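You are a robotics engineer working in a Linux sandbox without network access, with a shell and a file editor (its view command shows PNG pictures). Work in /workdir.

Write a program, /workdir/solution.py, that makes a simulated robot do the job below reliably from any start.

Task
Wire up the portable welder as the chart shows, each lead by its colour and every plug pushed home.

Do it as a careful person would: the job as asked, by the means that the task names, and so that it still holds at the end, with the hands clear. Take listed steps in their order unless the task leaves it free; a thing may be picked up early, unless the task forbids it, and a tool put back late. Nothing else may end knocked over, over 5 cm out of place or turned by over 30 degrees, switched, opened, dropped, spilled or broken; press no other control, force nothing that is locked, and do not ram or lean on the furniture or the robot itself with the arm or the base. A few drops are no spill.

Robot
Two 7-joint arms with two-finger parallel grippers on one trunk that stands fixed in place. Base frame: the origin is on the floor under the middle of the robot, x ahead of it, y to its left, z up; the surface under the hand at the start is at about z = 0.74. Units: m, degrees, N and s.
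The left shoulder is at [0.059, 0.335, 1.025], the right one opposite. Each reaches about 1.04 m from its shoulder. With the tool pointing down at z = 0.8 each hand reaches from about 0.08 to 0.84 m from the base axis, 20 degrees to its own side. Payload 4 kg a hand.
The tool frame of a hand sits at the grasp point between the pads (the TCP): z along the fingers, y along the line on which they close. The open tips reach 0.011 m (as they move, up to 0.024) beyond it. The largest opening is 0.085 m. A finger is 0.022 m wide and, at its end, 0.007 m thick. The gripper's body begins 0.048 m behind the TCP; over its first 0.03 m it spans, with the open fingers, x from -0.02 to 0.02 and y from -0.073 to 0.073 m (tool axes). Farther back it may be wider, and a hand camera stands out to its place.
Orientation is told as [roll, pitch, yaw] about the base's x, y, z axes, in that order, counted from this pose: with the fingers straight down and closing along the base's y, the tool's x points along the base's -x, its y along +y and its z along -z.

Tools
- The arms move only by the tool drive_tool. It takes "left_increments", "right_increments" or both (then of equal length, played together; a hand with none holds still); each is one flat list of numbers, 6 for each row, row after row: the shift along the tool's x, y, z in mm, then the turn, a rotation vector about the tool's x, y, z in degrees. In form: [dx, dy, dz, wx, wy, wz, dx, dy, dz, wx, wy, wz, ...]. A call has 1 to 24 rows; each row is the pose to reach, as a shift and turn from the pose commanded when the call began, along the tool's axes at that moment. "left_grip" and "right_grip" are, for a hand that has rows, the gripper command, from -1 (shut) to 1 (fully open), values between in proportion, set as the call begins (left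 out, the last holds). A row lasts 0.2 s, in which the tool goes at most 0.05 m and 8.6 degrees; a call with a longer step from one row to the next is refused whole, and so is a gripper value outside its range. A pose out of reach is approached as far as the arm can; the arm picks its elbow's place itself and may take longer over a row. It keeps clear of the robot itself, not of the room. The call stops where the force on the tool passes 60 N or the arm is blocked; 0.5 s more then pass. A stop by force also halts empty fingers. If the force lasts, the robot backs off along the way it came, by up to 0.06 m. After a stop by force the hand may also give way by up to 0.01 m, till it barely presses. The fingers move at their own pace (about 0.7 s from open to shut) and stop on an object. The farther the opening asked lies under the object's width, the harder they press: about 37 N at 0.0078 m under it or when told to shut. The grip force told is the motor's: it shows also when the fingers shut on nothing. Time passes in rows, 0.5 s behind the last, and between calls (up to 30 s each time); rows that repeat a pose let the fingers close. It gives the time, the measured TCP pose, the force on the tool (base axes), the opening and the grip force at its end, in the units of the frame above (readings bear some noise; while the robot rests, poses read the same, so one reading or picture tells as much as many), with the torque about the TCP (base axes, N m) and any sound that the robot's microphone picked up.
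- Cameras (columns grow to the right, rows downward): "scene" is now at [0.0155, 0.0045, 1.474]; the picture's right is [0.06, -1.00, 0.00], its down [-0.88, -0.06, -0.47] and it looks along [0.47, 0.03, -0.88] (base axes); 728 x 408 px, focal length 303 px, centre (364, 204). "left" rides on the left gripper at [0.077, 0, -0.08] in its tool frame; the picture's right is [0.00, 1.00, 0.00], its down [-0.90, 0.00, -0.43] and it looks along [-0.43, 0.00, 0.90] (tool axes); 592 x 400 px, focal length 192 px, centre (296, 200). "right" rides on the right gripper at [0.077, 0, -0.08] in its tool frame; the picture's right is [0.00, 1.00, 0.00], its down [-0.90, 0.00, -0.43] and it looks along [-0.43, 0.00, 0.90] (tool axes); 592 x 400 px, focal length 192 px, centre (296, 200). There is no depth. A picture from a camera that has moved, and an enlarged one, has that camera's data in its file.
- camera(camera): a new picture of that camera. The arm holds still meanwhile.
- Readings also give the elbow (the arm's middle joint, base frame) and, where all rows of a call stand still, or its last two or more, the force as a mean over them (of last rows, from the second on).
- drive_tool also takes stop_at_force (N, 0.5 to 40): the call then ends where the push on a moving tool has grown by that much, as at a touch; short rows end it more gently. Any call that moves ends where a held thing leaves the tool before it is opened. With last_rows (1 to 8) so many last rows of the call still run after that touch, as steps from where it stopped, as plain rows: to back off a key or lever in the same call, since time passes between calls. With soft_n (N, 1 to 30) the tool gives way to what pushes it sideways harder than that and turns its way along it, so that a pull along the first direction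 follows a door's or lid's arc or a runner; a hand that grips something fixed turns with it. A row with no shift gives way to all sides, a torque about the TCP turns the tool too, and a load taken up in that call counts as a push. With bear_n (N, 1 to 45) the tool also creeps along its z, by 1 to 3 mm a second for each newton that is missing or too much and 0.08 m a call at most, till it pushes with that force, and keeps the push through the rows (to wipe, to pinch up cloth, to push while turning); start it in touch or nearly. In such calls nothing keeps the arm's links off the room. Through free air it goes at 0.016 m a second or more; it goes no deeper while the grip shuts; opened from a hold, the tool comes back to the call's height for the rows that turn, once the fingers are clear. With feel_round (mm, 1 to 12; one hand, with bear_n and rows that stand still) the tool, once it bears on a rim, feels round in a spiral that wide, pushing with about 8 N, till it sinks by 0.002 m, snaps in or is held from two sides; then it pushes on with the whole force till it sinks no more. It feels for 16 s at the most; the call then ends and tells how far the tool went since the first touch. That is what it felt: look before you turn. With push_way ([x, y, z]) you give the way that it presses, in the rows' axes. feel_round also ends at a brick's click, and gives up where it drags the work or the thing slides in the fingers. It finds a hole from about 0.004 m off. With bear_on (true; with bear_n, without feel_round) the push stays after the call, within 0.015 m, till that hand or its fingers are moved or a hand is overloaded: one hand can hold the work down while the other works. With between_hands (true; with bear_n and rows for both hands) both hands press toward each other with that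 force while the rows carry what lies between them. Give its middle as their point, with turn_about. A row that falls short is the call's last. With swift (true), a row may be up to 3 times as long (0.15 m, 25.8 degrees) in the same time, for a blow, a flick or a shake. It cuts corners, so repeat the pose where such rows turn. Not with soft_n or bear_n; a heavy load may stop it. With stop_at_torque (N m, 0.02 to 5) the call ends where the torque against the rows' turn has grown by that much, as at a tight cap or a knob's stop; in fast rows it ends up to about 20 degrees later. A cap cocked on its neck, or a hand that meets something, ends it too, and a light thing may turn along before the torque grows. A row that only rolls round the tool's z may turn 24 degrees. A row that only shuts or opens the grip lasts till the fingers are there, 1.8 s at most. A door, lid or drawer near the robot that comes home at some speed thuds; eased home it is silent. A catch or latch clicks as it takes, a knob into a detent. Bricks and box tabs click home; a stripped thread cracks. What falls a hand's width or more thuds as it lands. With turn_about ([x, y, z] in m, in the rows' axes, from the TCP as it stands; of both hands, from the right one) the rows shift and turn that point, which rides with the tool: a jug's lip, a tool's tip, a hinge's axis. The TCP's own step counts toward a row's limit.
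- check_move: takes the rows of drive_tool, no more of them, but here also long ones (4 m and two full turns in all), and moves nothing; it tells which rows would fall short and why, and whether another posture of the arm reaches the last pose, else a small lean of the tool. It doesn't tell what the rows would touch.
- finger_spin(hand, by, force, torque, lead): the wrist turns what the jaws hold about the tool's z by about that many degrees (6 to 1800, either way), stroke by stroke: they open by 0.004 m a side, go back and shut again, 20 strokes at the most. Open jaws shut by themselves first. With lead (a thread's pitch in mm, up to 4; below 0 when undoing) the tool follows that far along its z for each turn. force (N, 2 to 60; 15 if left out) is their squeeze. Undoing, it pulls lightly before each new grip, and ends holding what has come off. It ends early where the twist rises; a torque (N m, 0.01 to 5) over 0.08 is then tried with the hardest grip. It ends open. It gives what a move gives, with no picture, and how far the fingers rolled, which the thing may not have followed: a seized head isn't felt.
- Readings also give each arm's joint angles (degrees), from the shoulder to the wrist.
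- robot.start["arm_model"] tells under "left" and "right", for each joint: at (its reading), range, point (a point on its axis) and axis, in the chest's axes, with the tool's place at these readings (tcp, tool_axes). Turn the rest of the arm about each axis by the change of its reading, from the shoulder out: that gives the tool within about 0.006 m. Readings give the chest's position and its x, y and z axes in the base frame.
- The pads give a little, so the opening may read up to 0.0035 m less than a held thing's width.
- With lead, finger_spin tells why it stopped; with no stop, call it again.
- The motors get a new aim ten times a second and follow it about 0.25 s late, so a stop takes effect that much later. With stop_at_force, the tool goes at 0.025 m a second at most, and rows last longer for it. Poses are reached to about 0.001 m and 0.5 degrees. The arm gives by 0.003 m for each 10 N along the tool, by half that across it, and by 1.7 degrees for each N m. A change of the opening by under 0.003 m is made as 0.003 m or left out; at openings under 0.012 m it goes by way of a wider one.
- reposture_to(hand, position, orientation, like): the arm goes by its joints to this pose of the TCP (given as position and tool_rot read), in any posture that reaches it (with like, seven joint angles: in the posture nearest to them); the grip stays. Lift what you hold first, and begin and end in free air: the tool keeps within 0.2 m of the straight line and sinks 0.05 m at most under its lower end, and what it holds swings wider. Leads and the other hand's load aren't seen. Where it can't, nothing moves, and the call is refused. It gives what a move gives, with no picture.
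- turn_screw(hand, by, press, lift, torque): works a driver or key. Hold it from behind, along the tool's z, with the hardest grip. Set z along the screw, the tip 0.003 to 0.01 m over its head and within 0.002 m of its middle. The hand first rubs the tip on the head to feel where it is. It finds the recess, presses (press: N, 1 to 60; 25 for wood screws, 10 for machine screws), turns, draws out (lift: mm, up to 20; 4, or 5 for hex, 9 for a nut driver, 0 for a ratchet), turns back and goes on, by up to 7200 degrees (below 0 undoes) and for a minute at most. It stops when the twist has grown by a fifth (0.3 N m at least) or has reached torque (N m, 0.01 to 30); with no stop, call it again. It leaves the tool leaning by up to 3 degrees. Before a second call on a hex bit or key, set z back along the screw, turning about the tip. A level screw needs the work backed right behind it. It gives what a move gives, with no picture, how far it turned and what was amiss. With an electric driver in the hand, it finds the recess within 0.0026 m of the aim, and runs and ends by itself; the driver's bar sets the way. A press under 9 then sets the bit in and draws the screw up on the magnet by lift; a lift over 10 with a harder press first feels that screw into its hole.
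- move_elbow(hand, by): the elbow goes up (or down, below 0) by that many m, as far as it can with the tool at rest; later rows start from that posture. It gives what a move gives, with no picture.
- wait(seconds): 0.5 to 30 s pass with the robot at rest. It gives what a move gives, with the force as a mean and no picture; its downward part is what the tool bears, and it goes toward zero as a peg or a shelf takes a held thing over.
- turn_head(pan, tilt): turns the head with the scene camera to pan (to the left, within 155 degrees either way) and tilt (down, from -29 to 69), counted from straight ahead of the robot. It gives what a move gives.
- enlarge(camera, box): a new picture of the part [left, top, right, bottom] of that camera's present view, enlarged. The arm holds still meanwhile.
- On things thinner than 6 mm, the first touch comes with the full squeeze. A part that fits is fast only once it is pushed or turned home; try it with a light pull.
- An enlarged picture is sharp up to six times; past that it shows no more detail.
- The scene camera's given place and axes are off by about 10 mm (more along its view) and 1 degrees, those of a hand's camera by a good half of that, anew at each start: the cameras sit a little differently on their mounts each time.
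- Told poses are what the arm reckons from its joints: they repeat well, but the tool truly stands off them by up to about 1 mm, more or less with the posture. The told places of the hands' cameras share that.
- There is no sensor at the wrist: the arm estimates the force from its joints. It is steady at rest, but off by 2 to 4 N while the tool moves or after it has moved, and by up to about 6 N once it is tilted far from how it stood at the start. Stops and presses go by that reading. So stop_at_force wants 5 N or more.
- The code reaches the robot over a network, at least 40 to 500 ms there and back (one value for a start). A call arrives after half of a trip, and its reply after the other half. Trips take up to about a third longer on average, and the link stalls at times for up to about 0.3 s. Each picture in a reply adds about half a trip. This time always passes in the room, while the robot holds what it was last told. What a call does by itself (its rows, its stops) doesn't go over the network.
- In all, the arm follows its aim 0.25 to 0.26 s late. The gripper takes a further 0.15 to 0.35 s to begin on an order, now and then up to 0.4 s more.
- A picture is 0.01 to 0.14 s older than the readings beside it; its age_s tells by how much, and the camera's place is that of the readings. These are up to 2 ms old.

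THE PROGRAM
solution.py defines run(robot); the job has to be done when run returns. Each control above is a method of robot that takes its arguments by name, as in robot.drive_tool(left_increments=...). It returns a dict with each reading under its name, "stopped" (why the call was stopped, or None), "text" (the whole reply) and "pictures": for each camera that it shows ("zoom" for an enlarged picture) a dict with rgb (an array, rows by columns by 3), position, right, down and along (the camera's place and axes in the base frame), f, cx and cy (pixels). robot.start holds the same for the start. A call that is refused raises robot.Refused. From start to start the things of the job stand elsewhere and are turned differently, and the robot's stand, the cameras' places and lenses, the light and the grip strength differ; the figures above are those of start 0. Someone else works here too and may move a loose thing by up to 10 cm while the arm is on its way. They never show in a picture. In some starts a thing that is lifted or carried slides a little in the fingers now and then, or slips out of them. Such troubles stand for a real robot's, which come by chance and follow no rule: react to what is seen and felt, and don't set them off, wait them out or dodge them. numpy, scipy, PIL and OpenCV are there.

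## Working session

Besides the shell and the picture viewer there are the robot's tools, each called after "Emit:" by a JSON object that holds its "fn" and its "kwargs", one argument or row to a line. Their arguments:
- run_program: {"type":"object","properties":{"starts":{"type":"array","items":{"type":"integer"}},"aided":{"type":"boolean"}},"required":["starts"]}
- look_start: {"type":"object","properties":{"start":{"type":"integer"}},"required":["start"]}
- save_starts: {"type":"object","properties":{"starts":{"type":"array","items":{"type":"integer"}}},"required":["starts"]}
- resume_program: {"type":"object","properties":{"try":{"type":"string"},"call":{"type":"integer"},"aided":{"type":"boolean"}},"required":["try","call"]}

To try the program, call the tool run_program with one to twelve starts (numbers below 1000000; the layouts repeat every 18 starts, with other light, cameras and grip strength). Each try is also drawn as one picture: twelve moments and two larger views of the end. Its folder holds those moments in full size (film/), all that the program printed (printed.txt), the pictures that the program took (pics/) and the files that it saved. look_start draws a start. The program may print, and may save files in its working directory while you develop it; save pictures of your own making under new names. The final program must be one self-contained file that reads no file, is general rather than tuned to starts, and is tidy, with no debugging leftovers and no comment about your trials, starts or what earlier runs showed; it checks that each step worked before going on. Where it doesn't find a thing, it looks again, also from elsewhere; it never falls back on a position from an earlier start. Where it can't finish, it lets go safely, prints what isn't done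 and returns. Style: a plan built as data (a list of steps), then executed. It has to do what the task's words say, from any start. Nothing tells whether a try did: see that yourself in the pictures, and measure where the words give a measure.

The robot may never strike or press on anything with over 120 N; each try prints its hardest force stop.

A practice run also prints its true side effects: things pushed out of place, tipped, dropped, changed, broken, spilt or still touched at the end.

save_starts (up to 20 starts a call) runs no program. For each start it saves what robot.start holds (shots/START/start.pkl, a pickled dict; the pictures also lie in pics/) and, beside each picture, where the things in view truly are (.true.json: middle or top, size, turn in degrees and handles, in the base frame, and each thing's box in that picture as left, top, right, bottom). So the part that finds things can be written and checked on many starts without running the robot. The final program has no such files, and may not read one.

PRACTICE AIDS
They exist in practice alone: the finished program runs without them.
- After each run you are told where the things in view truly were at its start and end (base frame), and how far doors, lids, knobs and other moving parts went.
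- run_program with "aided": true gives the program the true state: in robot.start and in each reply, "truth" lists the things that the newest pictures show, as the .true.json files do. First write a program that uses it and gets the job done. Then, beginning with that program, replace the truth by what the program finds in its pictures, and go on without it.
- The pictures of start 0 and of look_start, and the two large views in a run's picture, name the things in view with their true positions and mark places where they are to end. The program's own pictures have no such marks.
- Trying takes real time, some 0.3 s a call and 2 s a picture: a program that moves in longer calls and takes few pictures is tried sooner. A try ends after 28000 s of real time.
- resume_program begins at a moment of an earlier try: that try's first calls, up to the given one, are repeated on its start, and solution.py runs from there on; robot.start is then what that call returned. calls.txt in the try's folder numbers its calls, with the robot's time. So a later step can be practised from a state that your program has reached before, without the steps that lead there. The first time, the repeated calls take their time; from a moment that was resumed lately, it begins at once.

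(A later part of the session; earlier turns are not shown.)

```bash
cd /workdir/dev; cat p2.py p2c.py p2b.py; cat dbg.py res.py x3.py lg.py
```

```text
# ---------------------------------------------------------------- plugs

FRONT = 15


@dataclass
class Plug:
    """The middle of a plug's body and the way that its pin points."""
    colour: str
    centre: np.ndarray
    way: np.ndarray

    def at(self, along):
        return self.centre + np.multiply.outer(along, self.way)

    def seen_from(self, pose):
        return Plug(self.colour, (self.centre - pose[0]) @ pose[1], self.way @ pose[1])

    def carried_to(self, pose):
        return Plug(self.colour, pose[0] + pose[1] @ self.centre, pose[1] @ self.way)


def across(way):
    """Two unit vectors at right angles to way and to each other; the first is level."""
    first = unit(np.cross(way, UP) + [0.0, 1e-9, 0.0])
    return first, np.cross(way, first)


def resemblance(view, colour, centres, ways):
    """For many poses, how well a plug's body and boot would explain the picture: up to 1."""
    sight = unit(centres - view.pose()[0])
    side = unit(np.cross(ways, sight))
    ahead, end_on = np.cross(sight, side), np.abs((ways * sight).sum(-1))[:, None]
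    half, cap = BODY_L / 2 * np.sqrt(1.0001 - end_on ** 2), BODY_R * end_on

    def mean(spots):
        """Each spot: so many half lengths, end caps and millimetres ahead, and so many millimetres aside."""
        halves, caps, more, aside = np.array(spots).T
        along = halves * half + caps * cap + 0.001 * more
        points = centres[:, None] + along[..., None] * ahead[:, None] + 0.001 * aside[:, None] * side[:, None]
        return view.coloured(points, colour).mean(1)

    body = mean([(s, 0.6 * s, -2 * s, t) for s in (-1, -0.4, 0.4, 1) for t in (-4.8, 0, 4.8)])
    boot = mean([(-1, -1, more, 0) for more in (-1, -4, -7)])
    beside = np.sort([mean([(s, 0, 0, t) for s in (-0.9, 0, 0.9)]) for t in (-10, 10)], axis=0)
    before = mean([(1, 1, 3, 0), (1, 0.7, 3, -5), (1, 0.7, 3, 5)])
    behind = mean([(-1, -0.5, -4, t) for t in (-6.5, 6.5)])
    return body * (0.7 + 0.3 * boot) - 0.8 * beside[0] - 0.2 * beside[1] - 0.7 * before - 0.4 * behind


def agreement(views, colour, centres, ways):
    """The resemblance over several pictures; the best two count most, as others may be blocked."""
    scores = -np.sort(-np.clip([resemblance(view, colour, centres, ways) for view in views], 0, 1), axis=0)
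    return scores[0] if len(views) == 1 else (scores[0] + scores[1]) / 2 + 0.25 * scores[2:3].sum(0)


def search_pose(views, plug, reach, swing, settle):
    """The pose near that of plug which agrees best with the pictures, and its score.

    settle turns tried centres and ways into possible ones, and gives a bonus for each.
    """
    random, centres, ways = np.random.default_rng(0), plug.centre[None], plug.way[None]
    for shrink, count in ((1.0, 2000), (0.5, 800), (0.25, 600), (0.12, 400)):
        parents = random.integers(len(centres), size=count)
        centres, ways, bonus = settle(centres[parents] + random.normal(0, reach * shrink, (count, 3)),
                                      unit(ways[parents] + random.normal(0, min(swing, 0.6) * shrink if shrink < 1 else swing, (count, 3))))
        scores = agreement(views, plug.colour, centres, ways)
        best = np.argsort(-scores - bonus)[:20]
        centres, ways = centres[best], ways[best]
    return Plug(plug.colour, centres[0], ways[0]), scores[best[0]] + min(bonus[best[0]], 0)


def in_the_open(table, others):
    """For search_pose: no plug is inside the table or another plug, and many lie flat."""
    def settle(centres, ways):
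        flat = (np.arange(len(ways)) % 2 == 0) & (centres[:, 2] < table + 0.018)
        ways[flat] = unit(ways[flat] * [1, 1, 0])
        lowest = table + BODY_L / 2 * np.abs(ways[:, 2]) + BODY_R * np.sqrt(1.0001 - ways[:, 2] ** 2)
        centres[:, 2] = np.where(flat, lowest, np.maximum(centres[:, 2], lowest))
        taken = np.reshape([other.at(np.linspace(-0.012, 0.012, 7)) for other in others], (-1, 3))
        gaps = [cdist(centres + along * ways, taken).min(1, initial=1) for along in (-0.008, 0, 0.008)]
        return centres, ways, 0.05 * flat - 150 * np.maximum(0.0125 - np.min(gaps, axis=0), 0)
    return settle


def plug_shape(pin=None):
    """The edges by which a plug is known: arcs (place, radius, rounding, angles) and flanks (places, radii).

    Without a pin it is the coloured part's outline, of which the first FRONT points are the body's front.
    With a pin's length it is what the hand's camera sees of a plug between the pads.
    """
    back, boot = -BODY_L / 2, np.linspace(0.6, 0.95, 3)
    arcs = [(BODY_L / 2 - ROUNDING, BODY_R, ROUNDING, np.linspace(20, 160, FRONT))]
    flanks = [(back - BOOT_L * boot, np.interp(boot, (0, 1), BOOT_R))]
    if pin is None:
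        return (arcs + [(back + ROUNDING, BODY_R, ROUNDING, -np.r_[10:41:10, 140:171:10])],
                flanks + [(np.linspace(-0.012, 0.012, 10), np.full(10, BODY_R))])
    arcs += [(back + ROUNDING, BODY_R, ROUNDING, -np.r_[30:51:10, 130:151:10]),
             (back, BOOT_R[0], 0.0, np.linspace(20, 160, 6)), (back - BOOT_L, BOOT_R[1], 0.0, np.linspace(20, 160, 6))]
    if pin > BODY_L:
        arcs.append((BODY_L / 2 + pin - ROUNDING, PIN_R, ROUNDING, np.linspace(45, 135, 7)))
    return arcs, flanks + [(np.linspace(0.009, 0.013, 5), np.full(5, BODY_R))]


def outline(view, centres, ways, shape):
    """For many poses, points on the edges of the plug's shape and their outward normals in the picture."""
    (eye, axes), centres, ways = view.pose(), centres[:, None], ways[:, None]
    side = unit(np.cross(ways, centres - eye))
    near, points, normals = np.cross(ways, side), [], []
    for along, radius, rounding, degrees in shape[0]:
        middle, angles = centres + along * ways, rad(degrees)[:, None]
        radial = np.cos(angles) * side + np.sin(angles) * near * np.sign(((middle - eye) * ways).sum(-1, keepdims=True))
        ring = middle + (radius - rounding) * radial
        out = unit(np.cross(np.cross(ways, radial), ring - eye))
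        normals.append(out * np.sign((out * radial).sum(-1, keepdims=True)))
        points.append(ring + rounding * normals[-1])
    for (along, radii), sign in product(shape[1], (-1, 1)):
        lean = np.clip(radii[:, None] / np.abs(((centres - eye) * near).sum(-1, keepdims=True)), 0, 0.9)
        out = sign * np.sqrt(1 - lean ** 2) * side + lean * near
        points.append(centres + along[:, None] * ways + radii[:, None] * out)
        normals.append(out - np.polyfit(along, radii, 1)[0] * ways)
    return np.concatenate(points, 1), unit(np.concatenate(normals, 1) @ axes[:, :2])


def edge_support(view, centres, ways, shape, blur):
    """For many poses, the share of the shape's edges that run along edges in the picture."""
    points, normals = outline(view, centres, ways, shape)
    field = view.read(view.project(points), view.edges(blur))
    along = (field[..., 0] + 1j * field[..., 1]) * (normals[..., 0] - 1j * normals[..., 1]) ** 2
    return np.minimum(along.real, 1).mean(1)


def edge_offsets(view, colour, pixels, normals, reach):
    """How far along each normal the plug's edge lies, in pixels, and whether there is one.

    The front arc mirrors its surroundings, so it need not show the plug's colour.
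    """
    steps = np.arange(-round(2 * reach) - 6, round(2 * reach) + 7) / 2
    lines = pixels[:, None] + steps[:, None] * normals[:, None]
    profile, like = view.read(lines), view.read(lines, view.likeness(colour))
    slope = np.linalg.norm(profile[:, 7:-5] - profile[:, 5:-7], axis=-1)
    outside = np.minimum(like[:, 12:], like[:, 9:-3])
    drop = np.clip(np.maximum(like[:, :-12], like[:, 3:-9]) - outside, 0, 1)
    drop[:FRONT] = np.maximum(drop, 0.6 * (1 - outside))[:FRONT]
    merit = slope * drop * np.exp(-0.5 * (steps[6:-6] / reach) ** 2)
    rows, best = np.arange(len(lines)), np.clip(merit.argmax(1), 1, slope.shape[1] - 2)
    low, middle, high = (slope[rows, best + k] for k in (-1, 0, 1))
    between_steps = np.clip(0.5 * (high - low) / np.maximum(2 * middle - low - high, 1e-3), -1, 1)
    return steps[6:-6][best] + between_steps / 2, (drop[rows, best] > 0.35) & (middle > 4) & view.inside(pixels)


def fit_plug(views, plug, spread, expected=None, reach=0.004):
    """Fit the plug's outline to the edges in the pictures. Gives it, and each picture's share of matched outline.

    spread, in the base frame, is how far the centre and the way may stray from the expected plug: two 3 x 3
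    matrices that turn a difference into standard deviations.
    """
    expected = expected or plug
    for reach in np.geomspace(reach, 0.0006, 7):
        swings = np.array(across(plug.way))
        rows = [np.c_[spread[0], np.zeros((3, 2))], np.c_[np.zeros((3, 3)), spread[1] @ np.cross(swings, plug.way).T]]
        misses, shares = [spread[0] @ (expected.centre - plug.centre), spread[1] @ (expected.way - plug.way)], []
        for view in views:
            points, normals = (part[0] for part in outline(view, plug.centre[None], plug.way[None], plug_shape()))
            pixels, size = view.project(points), view.pixel_size(plug.centre)
            offsets, found = edge_offsets(view, plug.colour, pixels, normals, max(reach / size, 1.5))
            moves = list(np.eye(3)) + [np.cross(swing, points - plug.centre) for swing in swings]
            slopes = np.stack([((view.project(points + 1e-5 * m) - pixels) * normals).sum(1) / 1e-5 for m in moves], 1)
            weight = found / (1 + (offsets / max(0.4 * reach / size, 0.8)) ** 2) / (1.0 + 0.0002 / size)
            rows.append(slopes * weight[:, None])
            misses.append(offsets * weight)
            shares.append(np.mean(found & (np.abs(offsets) < 0.8 + 0.0004 / size)))
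        step = np.linalg.lstsq(np.concatenate(rows), np.concatenate(misses), rcond=None)[0]
        plug = Plug(plug.colour, plug.centre + step[:3], turn(step[3:] @ swings) @ plug.way)
    return plug, np.array(shares)


def fit_held(view, pose, held, pin):
    """The pose between the pads, in the tool frame, of a plug last known as held; and how well it fits."""
    random, slant, shape = np.random.default_rng(0), np.arctan2(-held.way[0], held.way[2]), plug_shape(pin)
    sight = unit((held.centre - (view.pose()[0] - pose[0]) @ pose[1]) * [1, 0, 1])
    basis, best = np.array([np.cross(sight, [0, 1, 0]), [0, 1, 0], sight]), np.zeros((1, 5))
    stages = [(1, 5, 6000), (0.4, 5, 3000), (0.2, 2.5, 2000), (0.08, 2.5, 1500)] + [(0.03, 0, 800)] * 4
    for shrink, blur, count in stages:
        noise = random.normal(size=(count, 5)) * shrink * [0.005, 0.001, 0.004, 0.4, 0.08]
        one, other = best[random.integers(len(best), size=(2, count))]
        tried = one + noise + (blur == 0) * random.normal(size=(count, 1)) * (one - other)
        centres = pose[0] + (held.centre + tried[:, :3] @ basis) @ pose[1].T
        ways = unit(np.c_[-np.sin(slant + tried[:, 3]), held.way[1] + tried[:, 4], np.cos(slant + tried[:, 3])]) @ pose[1].T
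        support = edge_support(view, centres, ways, shape, blur)
        coloured = 0.5 * resemblance(view, held.colour, centres, ways) if blur else 0
        order = np.argsort(0.004 * np.log1p((tried / [0.003, 0.002, 0.002, 0.15, 0.02]) ** 2).sum(1) - support - coloured)[:40]
        best = tried[order]
    return Plug(held.colour, centres[order[0]], ways[order[0]]).seen_from(pose), support[order[0]]


def in_line(view, a, b):
    return np.linalg.norm(view.project(a.centre) - view.project(b.centre)) * view.pixel_size(a.centre) < 0.009


def find_plugs(views, colour, table, known=()):
    """The plugs of that colour, other than the known ones, that two pictures or more show; the clearest first."""
    heights, spots = table + BODY_R + np.arange(0, 0.14, 0.003), []
    for view in views:
        for pixel, width in zip(*view.blobs(colour)):
            line = view.at_height(pixel, heights[:, None])
            if 0.0033 < width * view.pixel_size(line[0]) < 0.016:
                cross = 0.003 * np.vstack([np.eye(3), -np.eye(3)])
                votes = sum(v.coloured(line[:, None] + cross, colour).mean(1) for v in views if v is not view)
                best = np.argmax(votes - 2 * (heights - table))
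                if votes[best] > 0.6 and all(np.linalg.norm(line[best] - spot) > 0.005 for _, spot in spots):
                    spots.append((votes[best], line[best]))
    found = list(known)

    def search(spot, reach):
        return search_pose(views, Plug(colour, spot, UP), reach, 9.0, in_the_open(table, found))

    rough, tried = [search(spot, 0.006) for _, spot in sorted(spots, key=lambda s: -s[0])[:16]], [plug.centre for plug in known]
    while rough and len(found) < 2:
        plug, score = rough.pop(np.argmax([score for _, score in rough]))
        if score > 0.55 and all(np.linalg.norm(plug.centre - centre) > 0.011 for centre in tried):
            tried.append(plug.centre)
            near = [view for view in views if resemblance(view, colour, plug.centre[None], plug.way[None])[0] > 0.2
                    and not any(in_line(view, plug, other) for other in found)]
            plug, shares = fit_plug(near, plug, spread=(np.eye(3) / 0.002, np.eye(3) / 0.1))
            if np.sort(shares)[-2:].sum() > 1.0:
                found.append(plug)
                rough = [(other, score) for other, score in rough if np.linalg.norm(other.centre - plug.centre) > 0.02]
                rough += [search(plug.centre + side * 0.015 * across(plug.way)[0], 0.008) for side in (-1, 1)]
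    return found[len(known):]


# ---------------------------------------------------------------- cords

def trace_cord(views, plug, table):
    """Points CORD_STEP apart, from the plug's middle along its cord for as far as the pictures show that."""
    maps = [cv2.GaussianBlur(view.strands(plug.colour), (0, 0), 1.0) for view in views]
    random, count = np.random.default_rng(0), 900
    paths, scores = plug.at(-np.arange(0, BODY_L / 2 + BOOT_L + 0.001, CORD_STEP))[None], np.zeros(1)
    best = (0.0, paths[0])
    for _ in range(round(CORD_L / CORD_STEP) - 1):
        parents = np.arange(count) % len(paths)
        last, way = paths[parents, -1], unit(paths[parents, -1] - paths[parents, -2])
        points = last + CORD_STEP * unit(way + random.normal(0, 0.22, (count, 3)))
        points[:, 2] = np.maximum(points[:, 2], table + CORD_R)
        pixels = [view.project(points) for view in views]
        seen = np.sort([view.read(at, image) * view.inside(at) for view, at, image in zip(views, pixels, maps)], axis=0)
        bend, aloft = np.linalg.norm(unit(points - last) - way, axis=1), np.minimum((points[:, 2] - table) / 0.012, 1)
        scores = scores[parents] + np.sqrt(seen[-1] * seen[-2]) + 0.3 * seen.sum(0) - 0.35 - 1.5 * bend ** 2 - 0.15 * aloft
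        order = np.argsort(-scores)
        kept = order[np.sort(np.unique(np.rint(points[order] / 0.0012), axis=0, return_index=True)[1])[:80]]
        paths, scores = np.concatenate([paths[parents[kept]], points[kept, None]], 1), scores[kept]
        if scores[0] > best[0]:
< truncated lines 256-286 >
..., 0.16, 0.45, 20)]
    seen = [(view, pixel) for view, pixel in seen
            if np.linalg.norm(view.at_height(pixel, row[0, 2]) - row, axis=1).min() > 0.01]
    groups = []
    for (a, at_a), (b, at_b) in combinations(seen, 2):
        place, miss = nearest_point([a.ray(at_a), b.ray(at_b)])
        if a.camera != b.camera and miss < 0.004 and abs(place[2] - middle[2]) < 0.02:
            group = [(view, pixel) for view, pixel in seen
                     if np.linalg.norm(view.project(place) - pixel) * view.pixel_size(place) < 0.005]
            groups.append((nearest_point([view.ray(pixel) for view, pixel in group])[0], group))
    kept = []
    for place, group in sorted(groups, key=lambda g: -len(g[1])):
        if all(np.linalg.norm(place - other) > 0.04 for other, _ in kept):
            kept.append((place, group))
    return kept


def name_devices(found, table):
    """Which socket is whose: told by its height, and the earth block from the stylus stand by its copper plate."""
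    def copper(place, group):
        shares = []
        for view, _ in group:
            plate = view.project(plane_grid(np.r_[place[:2], table + 0.012] + [0.02, 0, 0], 0.05, 0.035, 0.004))
            hue, saturation, _ = cv2.split(cv2.cvtColor(view.read(plate), cv2.COLOR_RGB2HSV))
            shares.append(np.mean((np.abs(hue - 20) < 14) & (saturation > 0.45)))
        return np.mean(shares)

    names = list(PIN_L)
    cost = np.array([[abs(place[2] - table - SOCKET_HEIGHT[name]) / 0.006 + ((copper(place, group) > 0.2) != (name == "earth"))
                      for place, group in found] for name in names]).reshape(len(names), -1)
    return {names[i]: found[k] for i, k in zip(*linear_sum_assignment(np.minimum(cost, 1.0))) if cost[i, k] < 1}


def row_yaw(row):
    return np.arctan2(*(row[0] - row[-1])[1::-1]) - np.pi / 2


def device_yaw(views, device, socket, near):
    """The way, near the given one, in which the edges of the device's top run back from its front."""
    front, back, _, half, height = BLOCKS[device][0]
    yaws, scores = near + rad(np.arange(-45, 46, 2)), []
    for yaw in yaws:
        ahead, aside = level(yaw), level(yaw + np.pi / 2)
        top = socket + UP * (height - SOCKET_HEIGHT[device])
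        edges = [(top + s * half * aside + np.outer(np.linspace(front, back, 14), ahead), aside) for s in (-1, 1)]
        edges += [(top + x * ahead + np.outer(np.linspace(-half, half, 14), aside), ahead) for x in (front, back)]
        score = 0.0
        for view in views:
            for line, normal in edges:
                pixels = view.project(line + np.multiply.outer([-0.004, -0.002, 0, 0.002, 0.004], normal)[:, None])
                shade = np.log(view.read(pixels) + 25)
                steps = np.clip(shade[2:] - shade[:-2], -0.25, 0.25) * view.inside(pixels[2])[:, None]
                score += np.linalg.norm(steps.mean(1), axis=-1).max()
        scores.append(score)
    return yaws[np.argmax(scores)]


def read_chart(view):
    """The chart as {colour: (number of the welder's socket from the left, device)}, or None."""
    hue, saturation, value = cv2.split(cv2.cvtColor(cv2.blur(view.rgb, (3, 3)).astype(np.float32), cv2.COLOR_RGB2HSV))
    paper = cv2.blur(((saturation < 0.3) & (value > 0.62 * np.percentile(value, 95))).astype(np.float32), (41, 41))
    ends = {}
    for colour in HUE:
        mask = cv2.morphologyEx((view.likeness(colour) > 0.5).astype(np.uint8), cv2.MORPH_CLOSE, np.ones((3, 3)))
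        pixels, widths = view.blobs(colour)
        pixels = [p for p in pixels if paper[int(p[1]), int(p[0])] > 0.3][:6]
        ends[colour] = [(a, b) for a, b in permutations(pixels, 2) if b[1] - a[1] > 25]
    best = (0.08, None)
    for choice in product(*ends.values()):
        dots = np.array(choice)
        orders = np.argsort(dots[..., 0], axis=0)
        rows = [dots[orders[:, k], k] for k in (0, 1)]
        uneven = max(np.abs(r - np.linspace(r[0], r[3], 4)).max() / (np.linalg.norm(r[3] - r[0]) + 1e-6) for r in rows)
        if uneven < best[0]:
            ranks = np.argsort(orders, axis=0)
            best = (uneven, {colour: (int(top), CHART_DEVICES[bottom]) for colour, (top, bottom) in zip(ends, ranks)})
    return best[1]


class Bench:
    """What is known of the table and of the things on it. A socket is named (device, number from the left)."""

    def __init__(self, table, sockets, yaws):
        self.table, self.sockets, self.yaws = table, sockets, yaws
        self.filled, self.proud, self.loose, self.cords, self.failures = {}, set(), [], {}, []

    def middle(self, device):
        return np.mean([place for (name, _), place in self.sockets.items() if name == device], axis=0)

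    def row(self):
        """A point on the table in the middle of the devices' row, and the way that they face away from."""
        places = [self.middle(device) for device in BLOCKS]
        return np.r_[np.median(places, axis=0)[:2], self.table], np.median(list(self.yaws.values()))

    def seated(self, socket, colour):
        return Plug(colour, self.sockets[socket] + UP * BODY_L / 2, -UP)

    def other_cords(self, colour):
        return finely(cord for other, cords in self.cords.items() if other != colour for cord in cords)

    def device_room(self, points):
        """How far the points are from the devices and the chart."""
        room = np.full(points.shape[:-1], np.inf)
        for device, blocks in BLOCKS.items():
            local = (points - np.r_[self.middle(device)[:2], self.table]) @ turn(UP * self.yaws[device])
            for front, back, right, left, height in blocks:
                out = np.maximum([front, right, -height] - local, local - [back, left, height])
                room = np.minimum(room, np.linalg.norm(np.maximum(out, 0), axis=-1) + np.minimum(out.max(-1), 0))
        return room

    def room(self, points, but=None):
        """How far the points are from the devices, the chart and the plugs other than but."""
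        room = self.device_room(points)
        for plug in [self.seated(*item) for item in self.filled.items()] + [p for p in self.loose if p is not but]:
            along = np.clip((points - plug.centre) @ plug.way, -0.016, 0.016)
            room = np.minimum(room, np.linalg.norm(points - plug.at(along), axis=-1) - BODY_R)
        return room


def standing_plug(views, plug):
    """An upright plug near this one, fitted to the pictures that show it; and how many of them agree with it."""
    near = [view for view in views if resemblance(view, plug.colour, plug.centre[None], plug.way[None])[0] > 0.1]
    plug, shares = fit_plug(near, plug, spread=(np.eye(3) / 0.003, np.eye(3) / 0.02))
    return plug, np.sum(shares > 0.5)


def signs_of(views, bench, socket, reach):
    """Where, within reach of its known place, the socket or the plug in it shows: rows of a place and its votes."""
    known = bench.sockets[socket]
    if socket in bench.filled:
        colour, grid = bench.filled[socket], plane_grid(known, reach, reach, 0.002)
        votes = sum(view.coloured(grid + UP * height, colour) for view in views for height in (0.007, 0.014, 0.021))
        votes = cv2.GaussianBlur(votes, (0, 0), 2.0)
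        peaks = grid[(votes == cv2.dilate(votes, np.ones((11, 11)))) & (votes > 3.5)]
        fits = [standing_plug(views, Plug(colour, peak + UP * BODY_L / 2, -UP)) for peak in peaks]
        signs = [(*plug.centre[:2], known[2], count) for plug, count in fits if abs(plug.at(BODY_L / 2)[2] - known[2]) < 0.004]
    else:
        rings = [ring for view in views for ring in find_sockets(view, known, reach, reach, 10)]
        signs = [(*ring, np.sum(np.linalg.norm(rings - ring, axis=1) < 0.003)) for ring in rings]
    others = [place for other, place in bench.sockets.items() if other[0] != socket[0]]
    signs = np.reshape(signs, (-1, 4))
    return signs[(signs[:, 3] > 0) & (cdist(signs[:, :3], others) > 0.02).all(1)]


def find_again(views, bench, device):
    """Look for the device by its sockets and the plugs in them. Tells whether it has moved, and notes where to."""
    sockets = [socket for socket in bench.sockets if socket[0] == device]
    known = np.array([bench.sockets[socket] for socket in sockets])
    yaws = rad(np.arange(-40, 40.1, 0.5)) if len(sockets) > 1 else np.zeros(1)
    for reach in (0.008, 0.13):
        signs = [signs_of(views, bench, socket, reach) for socket in sockets]
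        tried = [known[None]] + [sign[:3] + (known - known[i]) @ turn(-yaws[:, None] * UP) for i in range(len(sockets)) for sign in signs[i]]
        tried = np.concatenate(tried)
        support = np.stack([(np.minimum(rows[:, 3], 2) * np.exp(-(cdist(tried[:, i], rows[:, :3]) / 0.004) ** 2)).max(1, initial=0)
                            for i, rows in enumerate(signs)], 1)
        moved = np.linalg.norm(tried - known, axis=2).max(1)
        best = np.argmax(np.sqrt(support).sum(1) - 2 * moved)
        if support[best].min() > 0.5:
            break
    if moved[best] < 0.002 or support[best].sum() < (0.7 if moved[best] < 0.012 else 1.3) * np.sqrt(len(sockets)):
        return False
    bench.sockets.update(zip(sockets, tried[best]))
    bench.yaws[device] = row_yaw(tried[best]) if len(sockets) > 1 else device_yaw(views, device, tried[best, 0], bench.yaws[device])
    return True


def has_come_out(views, bench, socket):
    """Whether a socket that had a plug shows its hole again."""
    place = bench.sockets[socket]
    body = place + np.outer([0.007, 0.014, 0.021], UP)
    return (np.median([view.coloured(body, bench.filled[socket]).mean() for view in views]) < 0.2
            and views[0].coloured(body, bench.filled[socket]).max() < 0.3 and ring_centre(views[0], place) is not None)


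import pickle as _pk, sys as _sys, traceback as _tb
_V=[];_SH=[];_LOG=open('log.txt','w');_RIG=[]
_look=Rig.look
def _look2(self,camera,point,focal):
    got={}
    class _R:
        def __getattr__(_,k): return getattr(rb,k)
        def enlarge(_,**k): got['r']=rb.enlarge(**k); return got['r']
    rb=self.robot; self.robot=_R()
    try: v=_look(self,camera,point,focal)
    finally: self.robot=rb
    v.number=len(_V)
    _V.append(dict(rgb=v.rgb,cam=camera,f=v.f,cx=v.centre[0]+.5,cy=v.centre[1]+.5,position=v.told[0],right=v.told[1][:,0],down=v.told[1][:,1],along=v.told[1][:,2],hinges=v.hinges,point=np.array(point),by=_sys._getframe(1).f_code.co_name,t=self.state['time_s'],mounts={k:m.copy() for k,m in self.mounts.items()},state={k:x for k,x in self.state.items() if k not in('pictures','arm_model','text')},seat={k:a.seat for k,a in self.arms.items()},bench=_bench(),truth=got['r'].get('truth')))
    return v
Rig.look=_look2
_JOB=[]
_ji=Job.__init__
def _ji2(self,robot): _ji(self,robot); _JOB.append(self)
Job.__init__=_ji2
def _bench():
    b=_JOB[-1].bench if _JOB else None
    return b and dict(table=b.table,sockets=dict(b.sockets),yaws=dict(b.yaws),filled=dict(b.filled),loose=[(p.colour,p.centre,p.way) for p in b.loose])
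def _f(x):
    if isinstance(x,np.ndarray) and x.ndim: return '['+' '.join(_f(y) for y in x)+']'
    if isinstance(x,(float,np.floating,np.ndarray)): return ('%.3f' if abs(x)<1 else '%.1f' if abs(x)<30 else '%.0f')%x
    return str(x)
def note(tag,show=None,**k):
    if show:
        v,p=show; _V[v.number].setdefault('show',[]).append((tag,p and (p.colour,p.centre,p.way))); tag+=f' #{v.number}'
    _LOG.write(f"{_JOB[-1].rig.state['time_s']:.0f} {tag} "+' '.join(f'{a}={_f(b)}' for a,b in k.items())+'\n'); _LOG.flush()
_print=print
def print(*a): _print(*a); note('PRINT '+' '.join(map(str,a)))
_run=run
def run(robot):
    try: _run(robot)
    except Exception: _LOG.write(_tb.format_exc()); raise
    finally: _pk.dump(_V,open('views.pkl','wb')); _LOG.flush()
_CL=open('calls.log','w'); _call=Rig.call; _N=[0]
def _call2(self,tool,**k):
    hand=k.get('hand') or ('left' if 'left_increments' in k else 'right'); a=self.arms[hand]; p0,R0=a.pose
    st=_call(self,tool,**k); s=self.state; fr=_sys._getframe(1); names=[]
    while fr and len(names)<5: names.append(fr.f_code.co_name); fr=fr.f_back
    by=[n for n in names if n not in('move','go','shift','reposture')][0]
    inc=np.array(k.get(hand+'_increments',[0]*6)).reshape(-1,6)
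    _CL.write(f"{s['time_s']:.1f} {by} {tool[:5]} {hand[0]} n{len(inc)} cmd={_f(np.round(R0@inc[-1,:3],1))} got={_f(np.round(1000*(a.pose[0]-p0),1))} F={s[hand+'_ft_force']} T={s[hand+'_wrist_torque']} w={1000*s[hand+'_gripper_width']:.1f} p={_f(a.pose[0])} q={_f(np.degrees(a.joints))} {s.get('heard','')} {(st or '')[:90]}\n".replace('00 ',' ').replace('00]',']')); _CL.flush()
    return st
Rig.call=_call2


# practice harness: rebuild the job's state from a saved survey, for resume_program
def revive(robot,name,k,survey=True):
    V=_pk.load(open(f'/workdir/runs/{name}/views.pkl','rb')); i=[i for i,v in enumerate(V) if v['by']=='survey' and v['cam']=='scene'][k]
    now=robot.start
    class P:
        start=_pk.load(open(f"/workdir/shots/{int(name.split('start')[1])%18}/start.pkl",'rb'))
        def __getattr__(s,a): return getattr(robot,a)
    job=Job(P()); rig=job.rig; rig.mounts.update(V[i]['mounts'])
    for h,a in rig.arms.items(): a.seat=V[i]['seat'][h]
    rig.state=robot.wait(seconds=0.5); rig.scene=robot.camera(camera='scene')['pictures']['scene']
    b0=V[i]['bench']; job.bench=Bench(b0['table'],dict(b0['sockets']),dict(b0['yaws'])); job.bench.filled=dict(b0['filled'])
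    job.chart={'blue':(0,'lens'),'yellow':(1,'battery'),'green':(2,'earth'),'red':(3,'stylus')}
    if survey: job.survey()
    return job
def _run(robot):
    job=revive(robot,'023_start15',14); b=job.bench
    plugs=[p for p in b.loose if p.colour=='red']
    R=sorted(plugging_routes(job.arms,b,plugs,[('stylus',0)],.0297),key=lambda r:r.cost)
    for r in R[:5]:
        arm=r.arm; ok=arm.reposture(r.entry,r.posture)
        poses=[arm.pose]
        for w in r.picking+r.carrying: poses+=between(poses[-1],w,1.0,60.0)
        try: t=robot.check_move(**arm.rows(poses[0],poses[1:]))['text']
        except robot.Refused as e: t='REFUSED '+str(e)
        _print(arm.name,round(r.cost,1),ok,np.degrees(r.posture).round(),np.degrees(arm.joints).round(),len(poses)-1,'head',np.degrees(np.arctan2(*poses[-1][1][1::-1,2])).round(),'\n   ',t[:700])
        q=arm.joints[None]; out=[]
        for p in poses[1:]:
            q,m,J=arm.chain.solve(q,*p,rounds=4); out.append((np.degrees(q[0]).round().astype(int).tolist(),J[0,5].round(2).tolist()))
        if r is R[0]:
            for k,o in enumerate(out): _print('     ',k+1,o)
# lg.py RUN [full]: short log
import sys,glob,re
for d in sorted(glob.glob(f'/workdir/runs/{sys.argv[1]}'+('' if 'start' in sys.argv[1] else '*'))):
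    print('==',d.split('/')[-1])
    for l in open(d+'/log.txt'):
        t=l.split()
        if len(sys.argv)>2:
            if re.search(sys.argv[2],l): print(l.rstrip()[:190])
        elif len(t)>1 and t[1] not in('bench','chart','expect','carried','socket','held','close','grip','touch','hole','plugs'): print(l.rstrip()[:170])
```

```bash
cd /workdir/runs/028_start7; awk '$1>150 && $1<215' calls.log | cut -c1-330; ls film; cat printed.txt
```

```text
151.3 park repos r n1 cmd=[0.0 0.0 0.0] got=[-33 -508 39] F=[0.9, 0.2, 0.1] T=[-0.07, 0.31, -0.04] w=23.9 p=[0.360 -0.5 1.1] q=[-34 8.9 3.8 91 -8.3 86 -52]  
153.2 park drive r n2 cmd=[0.0 0.0 0.0] got=[0.3 0.4 -0.1] F=[0.5, 0.7, 0.8] T=[-0.13, 0.14, -0.1] w=85.3 p=[0.360 -0.499 1.1] q=[-34 8.7 3.8 92 -8.6 86 -51]  
162.2 enter repos l n1 cmd=[0.0 0.0 0.0] got=[-17.1 -434 -20.0] F=[0.2, 0.5, 2.8] T=[-0.12, 0.17, -0.04] w=85.3 p=[0.343 0.066 1.1] q=[18.7 13.3 -31 91 7.0 78 -75]  
164.7 follow drive l n8 cmd=[0.7 0.6 -234] got=[0.3 0.9 -234] F=[-0.8, -0.5, 2.0] T=[-0.1, -0.03, 0.09] w=30.4 p=[0.343 0.067 0.826] q=[20.4 34 -24.7 112 10.9 40 -75]  
166.4 shut_on drive l n3 cmd=[-2.9 -1.9 -30] got=[-3.3 -1.7 -30] F=[0.7, 0.6, 1.8] T=[-0.2, 0.16, -0.02] w=30.4 p=[0.340 0.065 0.796] q=[22.8 37 -22.3 114 12.6 35 -77]  
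169.3 shut_on drive l n11 cmd=[-2.7 -1.5 -32] got=[-2.5 -1.3 -32] F=[0.0, 0.1, 3.1] T=[0.1, -0.06, -0.05] w=30.4 p=[0.337 0.064 0.765] q=[25.0 41 -20.0 115 14.1 29.6 -78]  
171.1 shut_on drive l n2 cmd=[0.0 0.0 0.0] got=[0.1 -0.2 1.0] F=[-1.4, 0.1, 5.5] T=[-0.02, -0.12, -0.03] w=13.6 p=[0.337 0.063 0.766] q=[25.0 40 -20.0 115 14.1 29.7 -78]  
173.2 plug_in drive l n7 cmd=[-0.0 0.0 90] got=[-0.5 -0.3 89] F=[-0.3, -1.2, 0.9] T=[0.07, 0.04, -0.01] w=13.6 p=[0.337 0.063 0.854] q=[21.4 29.9 -24.6 111 8.6 44 -74]  
178.6 carry drive l n19 cmd=[22.7 -163 10.1] got=[22.5 -163 9.9] F=[0.7, -1.6, 0.5] T=[0.08, 0.26, 0.1] w=13.6 p=[0.359 -0.1 0.864] q=[84 45 4.5 96 54 59 -133]  
181.9 find_socket drive l n8 cmd=[66 -34 -14.2] got=[66 -34 -14.6] F=[0.2, -3.0, 1.6] T=[-0.03, 0.65, 0.28] w=13.6 p=[0.425 -0.134 0.850] q=[92 68 17.7 82 65 71 -145]  
184.5 line_up drive l n5 cmd=[-0.6 -0.1 -13.3] got=[-1.2 0.2 -13.2] F=[-0.1, -3.0, 1.3] T=[-0.05, 0.46, 0.46] w=13.6 p=[0.424 -0.134 0.836] q=[92 70 17.7 82 65 71 -146]  
189.4 press drive l n2 cmd=[0.0 0.0 0.0] got=[0.7 1.2 -34] F=[0.6, -1.9, 2.9] T=[-0.08, 0.55, 0.31] w=13.6 p=[0.425 -0.132 0.803] q=[93 75 18.2 80 65 71 -149] snap stopped in row 2 (left hand): it sank and bears again, or is held from two sides; the comm
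190.9 press_shoulder drive l n2 cmd=[0.0 0.0 0.0] got=[0.0 0.0 -0.0] F=[0.1, -2.4, 2.1] T=[-0.13, 0.57, 0.31] w=24.4 p=[0.425 -0.132 0.803] q=[93 75 18.2 80 65 71 -149]  
192.6 press_shoulder drive l n5 cmd=[-0.2 -0.6 27.2] got=[0.3 -1.1 27.1] F=[0.6, -1.7, 2.1] T=[-0.07, 0.57, 0.09] w=24.4 p=[0.425 -0.134 0.830] q=[93 72 18.6 81 65 71 -148]  
194.3 press_shoulder drive l n2 cmd=[0.0 0.0 0.0] got=[-0.1 0.7 -0.2] F=[-0.8, -2.2, 2.9] T=[-0.09, 0.63, 0.13] w=6.4 p=[0.425 -0.133 0.829] q=[93 72 18.6 81 65 71 -148]  
197.0 press drive l n10 cmd=[0.0 0.0 0.0] got=[0.4 -0.7 -1.1] F=[-4.6, 0.7, 32.9] T=[0.07, -0.01, 0.14] w=6.4 p=[0.425 -0.134 0.828] q=[93 75 19.7 78 64 74 -149]  
198.9 press drive l n6 cmd=[0.0 0.0 0.0] got=[-0.8 1.5 0.8] F=[2.7, -5.5, 2.1] T=[-0.14, 0.44, 0.35] w=6.4 p=[0.425 -0.132 0.829] q=[93 73 18.8 80 64 73 -147]  
200.4 press_shoulder drive l n2 cmd=[0.0 0.0 0.0] got=[-1.1 0.1 -0.5] F=[1.0, -4.2, 1.1] T=[-0.03, 0.51, 0.56] w=23.9 p=[0.423 -0.132 0.829] q=[93 72 18.5 79 63 73 -147]  
202.2 push_in drive l n5 cmd=[-38 -11.4 7.5] got=[-38 -11.0 7.3] F=[0.9, -2.9, 2.7] T=[-0.07, 0.59, 0.44] w=23.9 p=[0.386 -0.143 0.836] q=[96 72 17.3 78 61 77 -145]  
203.1 withdraw drive l n12 cmd=[-18.8 -5.8 204] got=[-6.7 -2.3 1.9] F=[0.9, -3.1, 1.0] T=[-0.04, 0.49, 0.4] w=23.9 p=[0.379 -0.145 0.838] q=[96 72 17.1 77 60 77 -145]  
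209.9 park repos l n1 cmd=[0.0 0.0 0.0] got=[-18.9 645 242] F=[0.8, 0.4, 0.2] T=[-0.13, 0.17, -0.11] w=23.2 p=[0.360 0.499 1.1] q=[-34 8.9 2.9 91 -8.2 86 -52]  
212.0 park drive l n2 cmd=[0.0 0.0 0.0] got=[0.2 0.0 -0.1] F=[0.8, 0.4, 0.0] T=[-0.15, 0.16, -0.09] w=85.3 p=[0.360 0.499 1.1] q=[-34 8.9 2.9 91 -8.2 86 -52]  
00_0s.png
01_52s.png
02_125s.png
03_182s.png
04_264s.png
05_419s.png
06_577s.png
07_891s.png
08_1061s.png
09_1240s.png
10_1538s.png
11_1758s.png
yellow lead: the arm can't bring the plug to its socket
the yellow lead is not connected after 8 attempts
green lead: the fingers have no room round the plug
the blue lead is not connected after 8 attempts
the yellow lead is not connected after 8 attempts
the blue lead is not connected after 8 attempts
Not done: the yellow plug is not in the welder's socket; the blue plug is not in the welder's socket
```

```bash
cd /workdir/dev; python3 lg.py 028_start2 'route|press|boot|seated|nohole|PRINT'; python3 lg.py 028_start17 'route|press|boot|seated|nohole|PRINT'
```

```text
== 028_start2
98 route arm=right socket=None style=[60 0.000 0.033 52] s=0.066 at=[0.393 -0.101 0.742] gcost=6.1 cost=7.3 tried=1
142 route arm=right socket=None style=[60 0.000 0.043 -52] s=0.000 at=[0.282 0.005 0.748] gcost=2.5 cost=3.5 tried=1
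180 route arm=right socket=('welder', 0) style=[70 0.000 0.030 0.000] s=0.000 at=[0.295 0.033 0.747] gcost=0.320 cost=1.9 tried=1
210 press n=26 heard=['snap'] went=[-1.1 -1.8 -14.3] F=[2.7 1.3 -2.0] st=): it sank and bears again, or is held fro
215 boot proud=5.0 width=6.8
217 press n=34 heard=['snap'] went=[-0.012 -0.286 -1.7] F=[-0.400 -1.9 34] st=
219 press n=2 heard=['snap'] went=[-0.590 -1.0 0.396] F=[5.6 3.3 1.9] st=
219 seated top=3.7 width=6.8
240 route arm=right socket=('lens', 0) style=[70 0.000 0.030 0.000] s=0.000 at=[0.261 -0.035 0.747] gcost=0.320 cost=3.0 tried=1
266 press n=26 heard=['snap'] went=[-1.3 -0.092 -13.4] F=[3.8 0.400 0.900] st=): it sank and bears again, or is held fro
271 boot proud=5.0 width=6.8
273 press n=34 heard=['snap'] went=[0.783 -0.088 -1.7] F=[1.7 -4.4 34] st=
275 press n=2 heard=['snap'] went=[-1.3 -1.3 0.594] F=[5.8 1.0 2.6] st=
275 seated top=3.5 width=6.8
301 route arm=right socket=('welder', 3) style=[78 -8.0 0.022 0.000] s=0.000 at=[0.374 0.088 0.746] gcost=2.7 cost=4.7 tried=1
330 press n=26 heard=['snap'] went=[0.105 -0.289 -35] F=[1.0 1.6 -4.6] st=): it sank and bears again, or is held fro
334 boot proud=5.0 width=6.4
337 press n=34 heard=['snap'] went=[-0.308 0.516 -1.3] F=[-1.1 1.2 34] st=
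339 press n=2 heard=['snap'] went=[0.007 -0.509 0.396] F=[3.2 2.0 2.4] st=
339 seated top=4.5 width=6.4
360 route arm=left socket=('stylus', 0) style=[78 0.000 0.030 0.000] s=0.000 at=[0.336 0.048 0.749] gcost=0.000 cost=2.6 tried=1
385 press n=26 heard=['snap'] went=[0.499 0.593 -34] F=[5.0 -2.5 1.9] st=: it sank and bears again, or is held from
390 boot proud=5.0 width=6.4
393 press n=34 heard=['snap'] went=[-0.309 -0.196 -1.3] F=[0.900 2.2 35] st=
394 press n=2 heard=['snap'] went=[-0.296 0.396 0.800] F=[4.7 -2.9 2.0] st=
394 seated top=4.7 width=6.4
421 route arm=left socket=('earth', 0) style=[78 0.000 0.022 0.000] s=0.000 at=[0.295 -0.101 0.748] gcost=0.642 cost=3.2 tried=1
450 press n=26 heard=['snap'] went=[-0.411 0.197 -32] F=[3.9 -1.5 -0.400] st=: it sank and bears again, or is held from
454 boot proud=5.0 width=6.8
457 press n=34 heard=['snap'] went=[0.286 -0.791 -0.912] F=[0.300 1.1 34] st=
459 press n=2 heard=['snap'] went=[-0.489 1.2 0.806] F=[4.7 -4.1 1.8] st=
459 seated top=4.8 width=6.8
480 route arm=right socket=('welder', 2) style=[78 0.000 0.030 0.000] s=0.000 at=[0.364 -0.206 0.747] gcost=1.2 cost=4.1 tried=1
507 press n=26 heard=[] went=[-0.496 -0.490 -32] F=[2.8 1.3 -3.0] st=): it sank and bears again, or is held fro
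510 press n=26 heard=[] went=[-0.108 0.208 -2.3] F=[1.0 2.8 25.1] st=
512 press n=2 heard=[] went=[0.505 -0.606 0.697] F=[4.8 2.4 3.3] st=
517 boot proud=5.0 width=8.1
520 press n=34 heard=[] went=[-0.308 0.709 -2.0] F=[-1.5 1.1 34] st=
522 press n=2 heard=[] went=[0.302 -0.004 0.999] F=[3.3 2.1 2.5] st=
524 press n=44 heard=[] went=[-0.913 0.715 -2.1] F=[-0.900 2.3 43] st=
526 press n=2 heard=[] went=[0.908 -0.711 1.7] F=[4.6 2.6 3.7] st=
526 seated top=1.1 width=8.1
552 route arm=right socket=('welder', 1) style=[78 0.000 0.030 0.000] s=0.000 at=[0.296 0.101 0.746] gcost=0.434 cost=2.6 tried=1
582 press n=26 heard=['snap'] went=[-0.700 -0.694 -13.4] F=[2.2 0.500 -0.800] st=): it sank and bears again, or is held fro
587 boot proud=5.0 width=6.8
589 press n=34 heard=['snap'] went=[0.292 -1.5 -1.9] F=[-1.3 -1.4 35] st=
591 press n=2 heard=['snap'] went=[-0.990 -0.407 0.297] F=[5.1 0.200 1.3] st=
591 seated top=3.7 width=7.2
613 route arm=right socket=('battery', 0) style=[78 0.000 0.030 0.000] s=0.000 at=[0.265 0.086 0.747] gcost=0.000 cost=2.7 tried=1
646 press n=26 heard=['snap'] went=[-1.2 -0.998 -14.0] F=[0.900 -0.400 2.5] st=): it sank and bears again, or is held fro
650 boot proud=5.0 width=6.8
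653 press n=34 heard=['snap'] went=[0.676 1.8 -1.3] F=[0.400 -4.4 33] st=
655 press n=2 heard=['snap'] went=[-1.4 -2.1 0.894] F=[3.8 3.4 1.7] st=
655 seated top=4.2 width=6.8
668 PRINT Not done: the green plug is not home in the welder's socket
== 028_start17
87 route arm=right socket=('welder', 3) style=[78 0.000 0.022 0.000] s=0.000 at=[0.373 0.250 0.747] gcost=0.480 cost=3.4 tried=1
117 press n=26 heard=['snap'] went=[-1.7 -1.3 -35] F=[4.8 -3.9 1.7] st=): it sank and bears again, or is held fro
122 boot proud=5.0 width=6.7
125 press n=34 heard=['snap'] went=[0.411 -0.026 -1.0] F=[0.400 -5.3 33] st=
126 press n=2 heard=['snap'] went=[-0.307 -0.484 0.512] F=[6.3 -3.4 2.2] st=
126 seated top=4.3 width=6.7
147 route arm=left socket=('stylus', 0) style=[78 0.000 0.030 0.000] s=0.000 at=[0.341 0.176 0.749] gcost=0.000 cost=2.9 tried=1
173 press n=26 heard=['snap'] went=[-0.705 -2.7 -33] F=[0.700 3.7 2.3] st=: it sank and bears again, or is held from
178 boot proud=5.0 width=6.7
180 press n=34 heard=['snap'] went=[0.083 -0.604 -1.1] F=[-3.3 7.8 34] st=
182 press n=2 heard=['snap'] went=[-0.488 0.800 0.703] F=[3.0 3.1 2.7] st=
182 seated top=4.4 width=6.7
208 route arm=right socket=('welder', 0) style=[78 0.000 0.022 0.000] s=0.000 at=[0.384 0.021 0.747] gcost=1.5 cost=3.8 tried=1
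238 press n=26 heard=['snap'] went=[0.306 -1.2 -17.0] F=[5.6 -4.2 2.4] st=): it sank and bears again, or is held fro
243 boot proud=5.0 width=6.5
245 press n=34 heard=['snap'] went=[0.715 1.4 -1.1] F=[3.1 -6.0 35] st=
247 press n=2 heard=['snap'] went=[-0.713 -1.6 0.618] F=[6.3 -1.9 1.3] st=
247 seated top=4.1 width=6.5
268 route arm=right socket=('lens', 0) style=[78 0.000 0.030 0.000] s=0.000 at=[0.335 0.005 0.749] gcost=0.948 cost=4.4 tried=1
294 press n=26 heard=['snap'] went=[0.311 -0.806 -16.6] F=[4.6 -3.8 2.7] st=): it sank and bears again, or is held fro
298 boot proud=5.0 width=6.0
301 press n=34 heard=['snap'] went=[1.1 1.5 -0.918] F=[3.6 -6.3 33] st=
303 press n=2 heard=['snap'] went=[-1.9 -2.6 0.617] F=[6.5 -1.3 1.6] st=
303 seated top=4.4 width=6.0
328 route arm=right socket=('welder', 1) style=[78 0.000 0.022 0.000] s=0.000 at=[0.291 0.155 0.747] gcost=0.545 cost=2.4 tried=1
348 nohole #59
355 press n=26 heard=[] went=[-0.790 -2.6 -11.8] F=[5.8 -2.6 2.7] st=): it sank and bears again, or is held fro
358 press n=26 heard=[] went=[-0.996 -0.111 -1.1] F=[4.6 -4.5 25.8] st=
359 press n=2 heard=[] went=[1.9 -0.276 2.1] F=[8.7 -1.2 2.2] st=
365 boot proud=5.0 width=7.7
368 press n=34 heard=[] went=[0.109 0.887 -2.0] F=[1.2 -5.4 34] st=
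369 press n=2 heard=[] went=[-1.2 -2.1 0.810] F=[5.7 -0.500 1.6] st=
372 press n=44 heard=['snap'] went=[-3.3 0.580 -2.8] F=[-0.600 -5.0 43] st=
374 press n=2 heard=['snap'] went=[0.191 -3.0 1.2] F=[5.8 0.300 1.6] st=
374 seated top=1.2 width=7.7
395 route arm=right socket=('battery', 0) style=[78 0.000 0.030 0.000] s=0.000 at=[0.260 0.162 0.747] gcost=0.067 cost=3.0 tried=1
421 press n=26 heard=['snap'] went=[-2.0 -1.8 -13.7] F=[3.9 -2.7 3.0] st=): it sank and bears again, or is held fro
426 boot proud=5.0 width=6.5
428 press n=34 heard=['snap'] went=[1.1 1.5 -1.0] F=[3.1 -5.1 33] st=
430 press n=2 heard=['snap'] went=[-1.2 -3.0 0.407] F=[5.9 0.900 3.8] st=
430 seated top=4.5 width=6.5
454 route arm=left socket=('earth', 0) style=[78 0.000 0.030 0.000] s=0.000 at=[0.308 -0.015 0.747] gcost=0.448 cost=2.7 tried=1
481 press n=26 heard=['snap'] went=[-0.712 -1.2 -34] F=[0.000 5.2 0.800] st=: it sank and bears again, or is held from
485 boot proud=5.0 width=6.5
488 press n=34 heard=['snap'] went=[0.194 -0.100 -1.4] F=[-2.9 7.4 34] st=
490 press n=2 heard=['snap'] went=[-0.897 0.800 1.0] F=[2.0 2.4 2.7] st=
490 seated top=4.6 width=6.5
516 route arm=right socket=('welder', 2) style=[70 0.000 0.030 0.000] s=0.000 at=[0.372 -0.110 0.747] gcost=0.320 cost=2.4 tried=1
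548 press n=26 heard=[] went=[0.530 -1.3 -33] F=[4.0 -1.8 2.4] st=): it sank and bears again, or is held fro
551 press n=26 heard=['snap'] went=[-0.295 -0.202 -3.4] F=[2.4 -4.7 25.0] st=
553 press n=2 heard=['snap'] went=[1.4 0.114 1.1] F=[6.2 -0.300 2.6] st=
557 boot proud=5.0 width=6.5
560 press n=34 heard=['snap'] went=[-0.391 -0.220 -1.2] F=[3.2 -6.3 32] st=
562 press n=2 heard=['snap'] went=[-0.606 -0.885 0.811] F=[7.3 -2.1 1.2] st=
562 seated top=4.5 width=6.5
574 PRINT Done: all plugs are home.
```

```bash
cd /workdir/runs; grep -h "withdraw drive" 02[78]*/calls.log | awk '{print $5,$6,$7,$8,$9,$10,$11}' | awk -F'[][ ]+' '{d=$5-$9; if (d>5||d<-5) print}' | head -20; echo; grep -c "withdraw drive" 02[78]*/calls.log
```

```text
n12 cmd=[-18.8 -5.8 204] got=[-6.7 -2.3 1.9]

027_start12/calls.log:10
027_start15/calls.log:10
027_start2/calls.log:22
027_start9/calls.log:8
028_start14/calls.log:10
028_start17/calls.log:8
028_start2/calls.log:10
028_start6/calls.log:9
028_start7/calls.log:37
```

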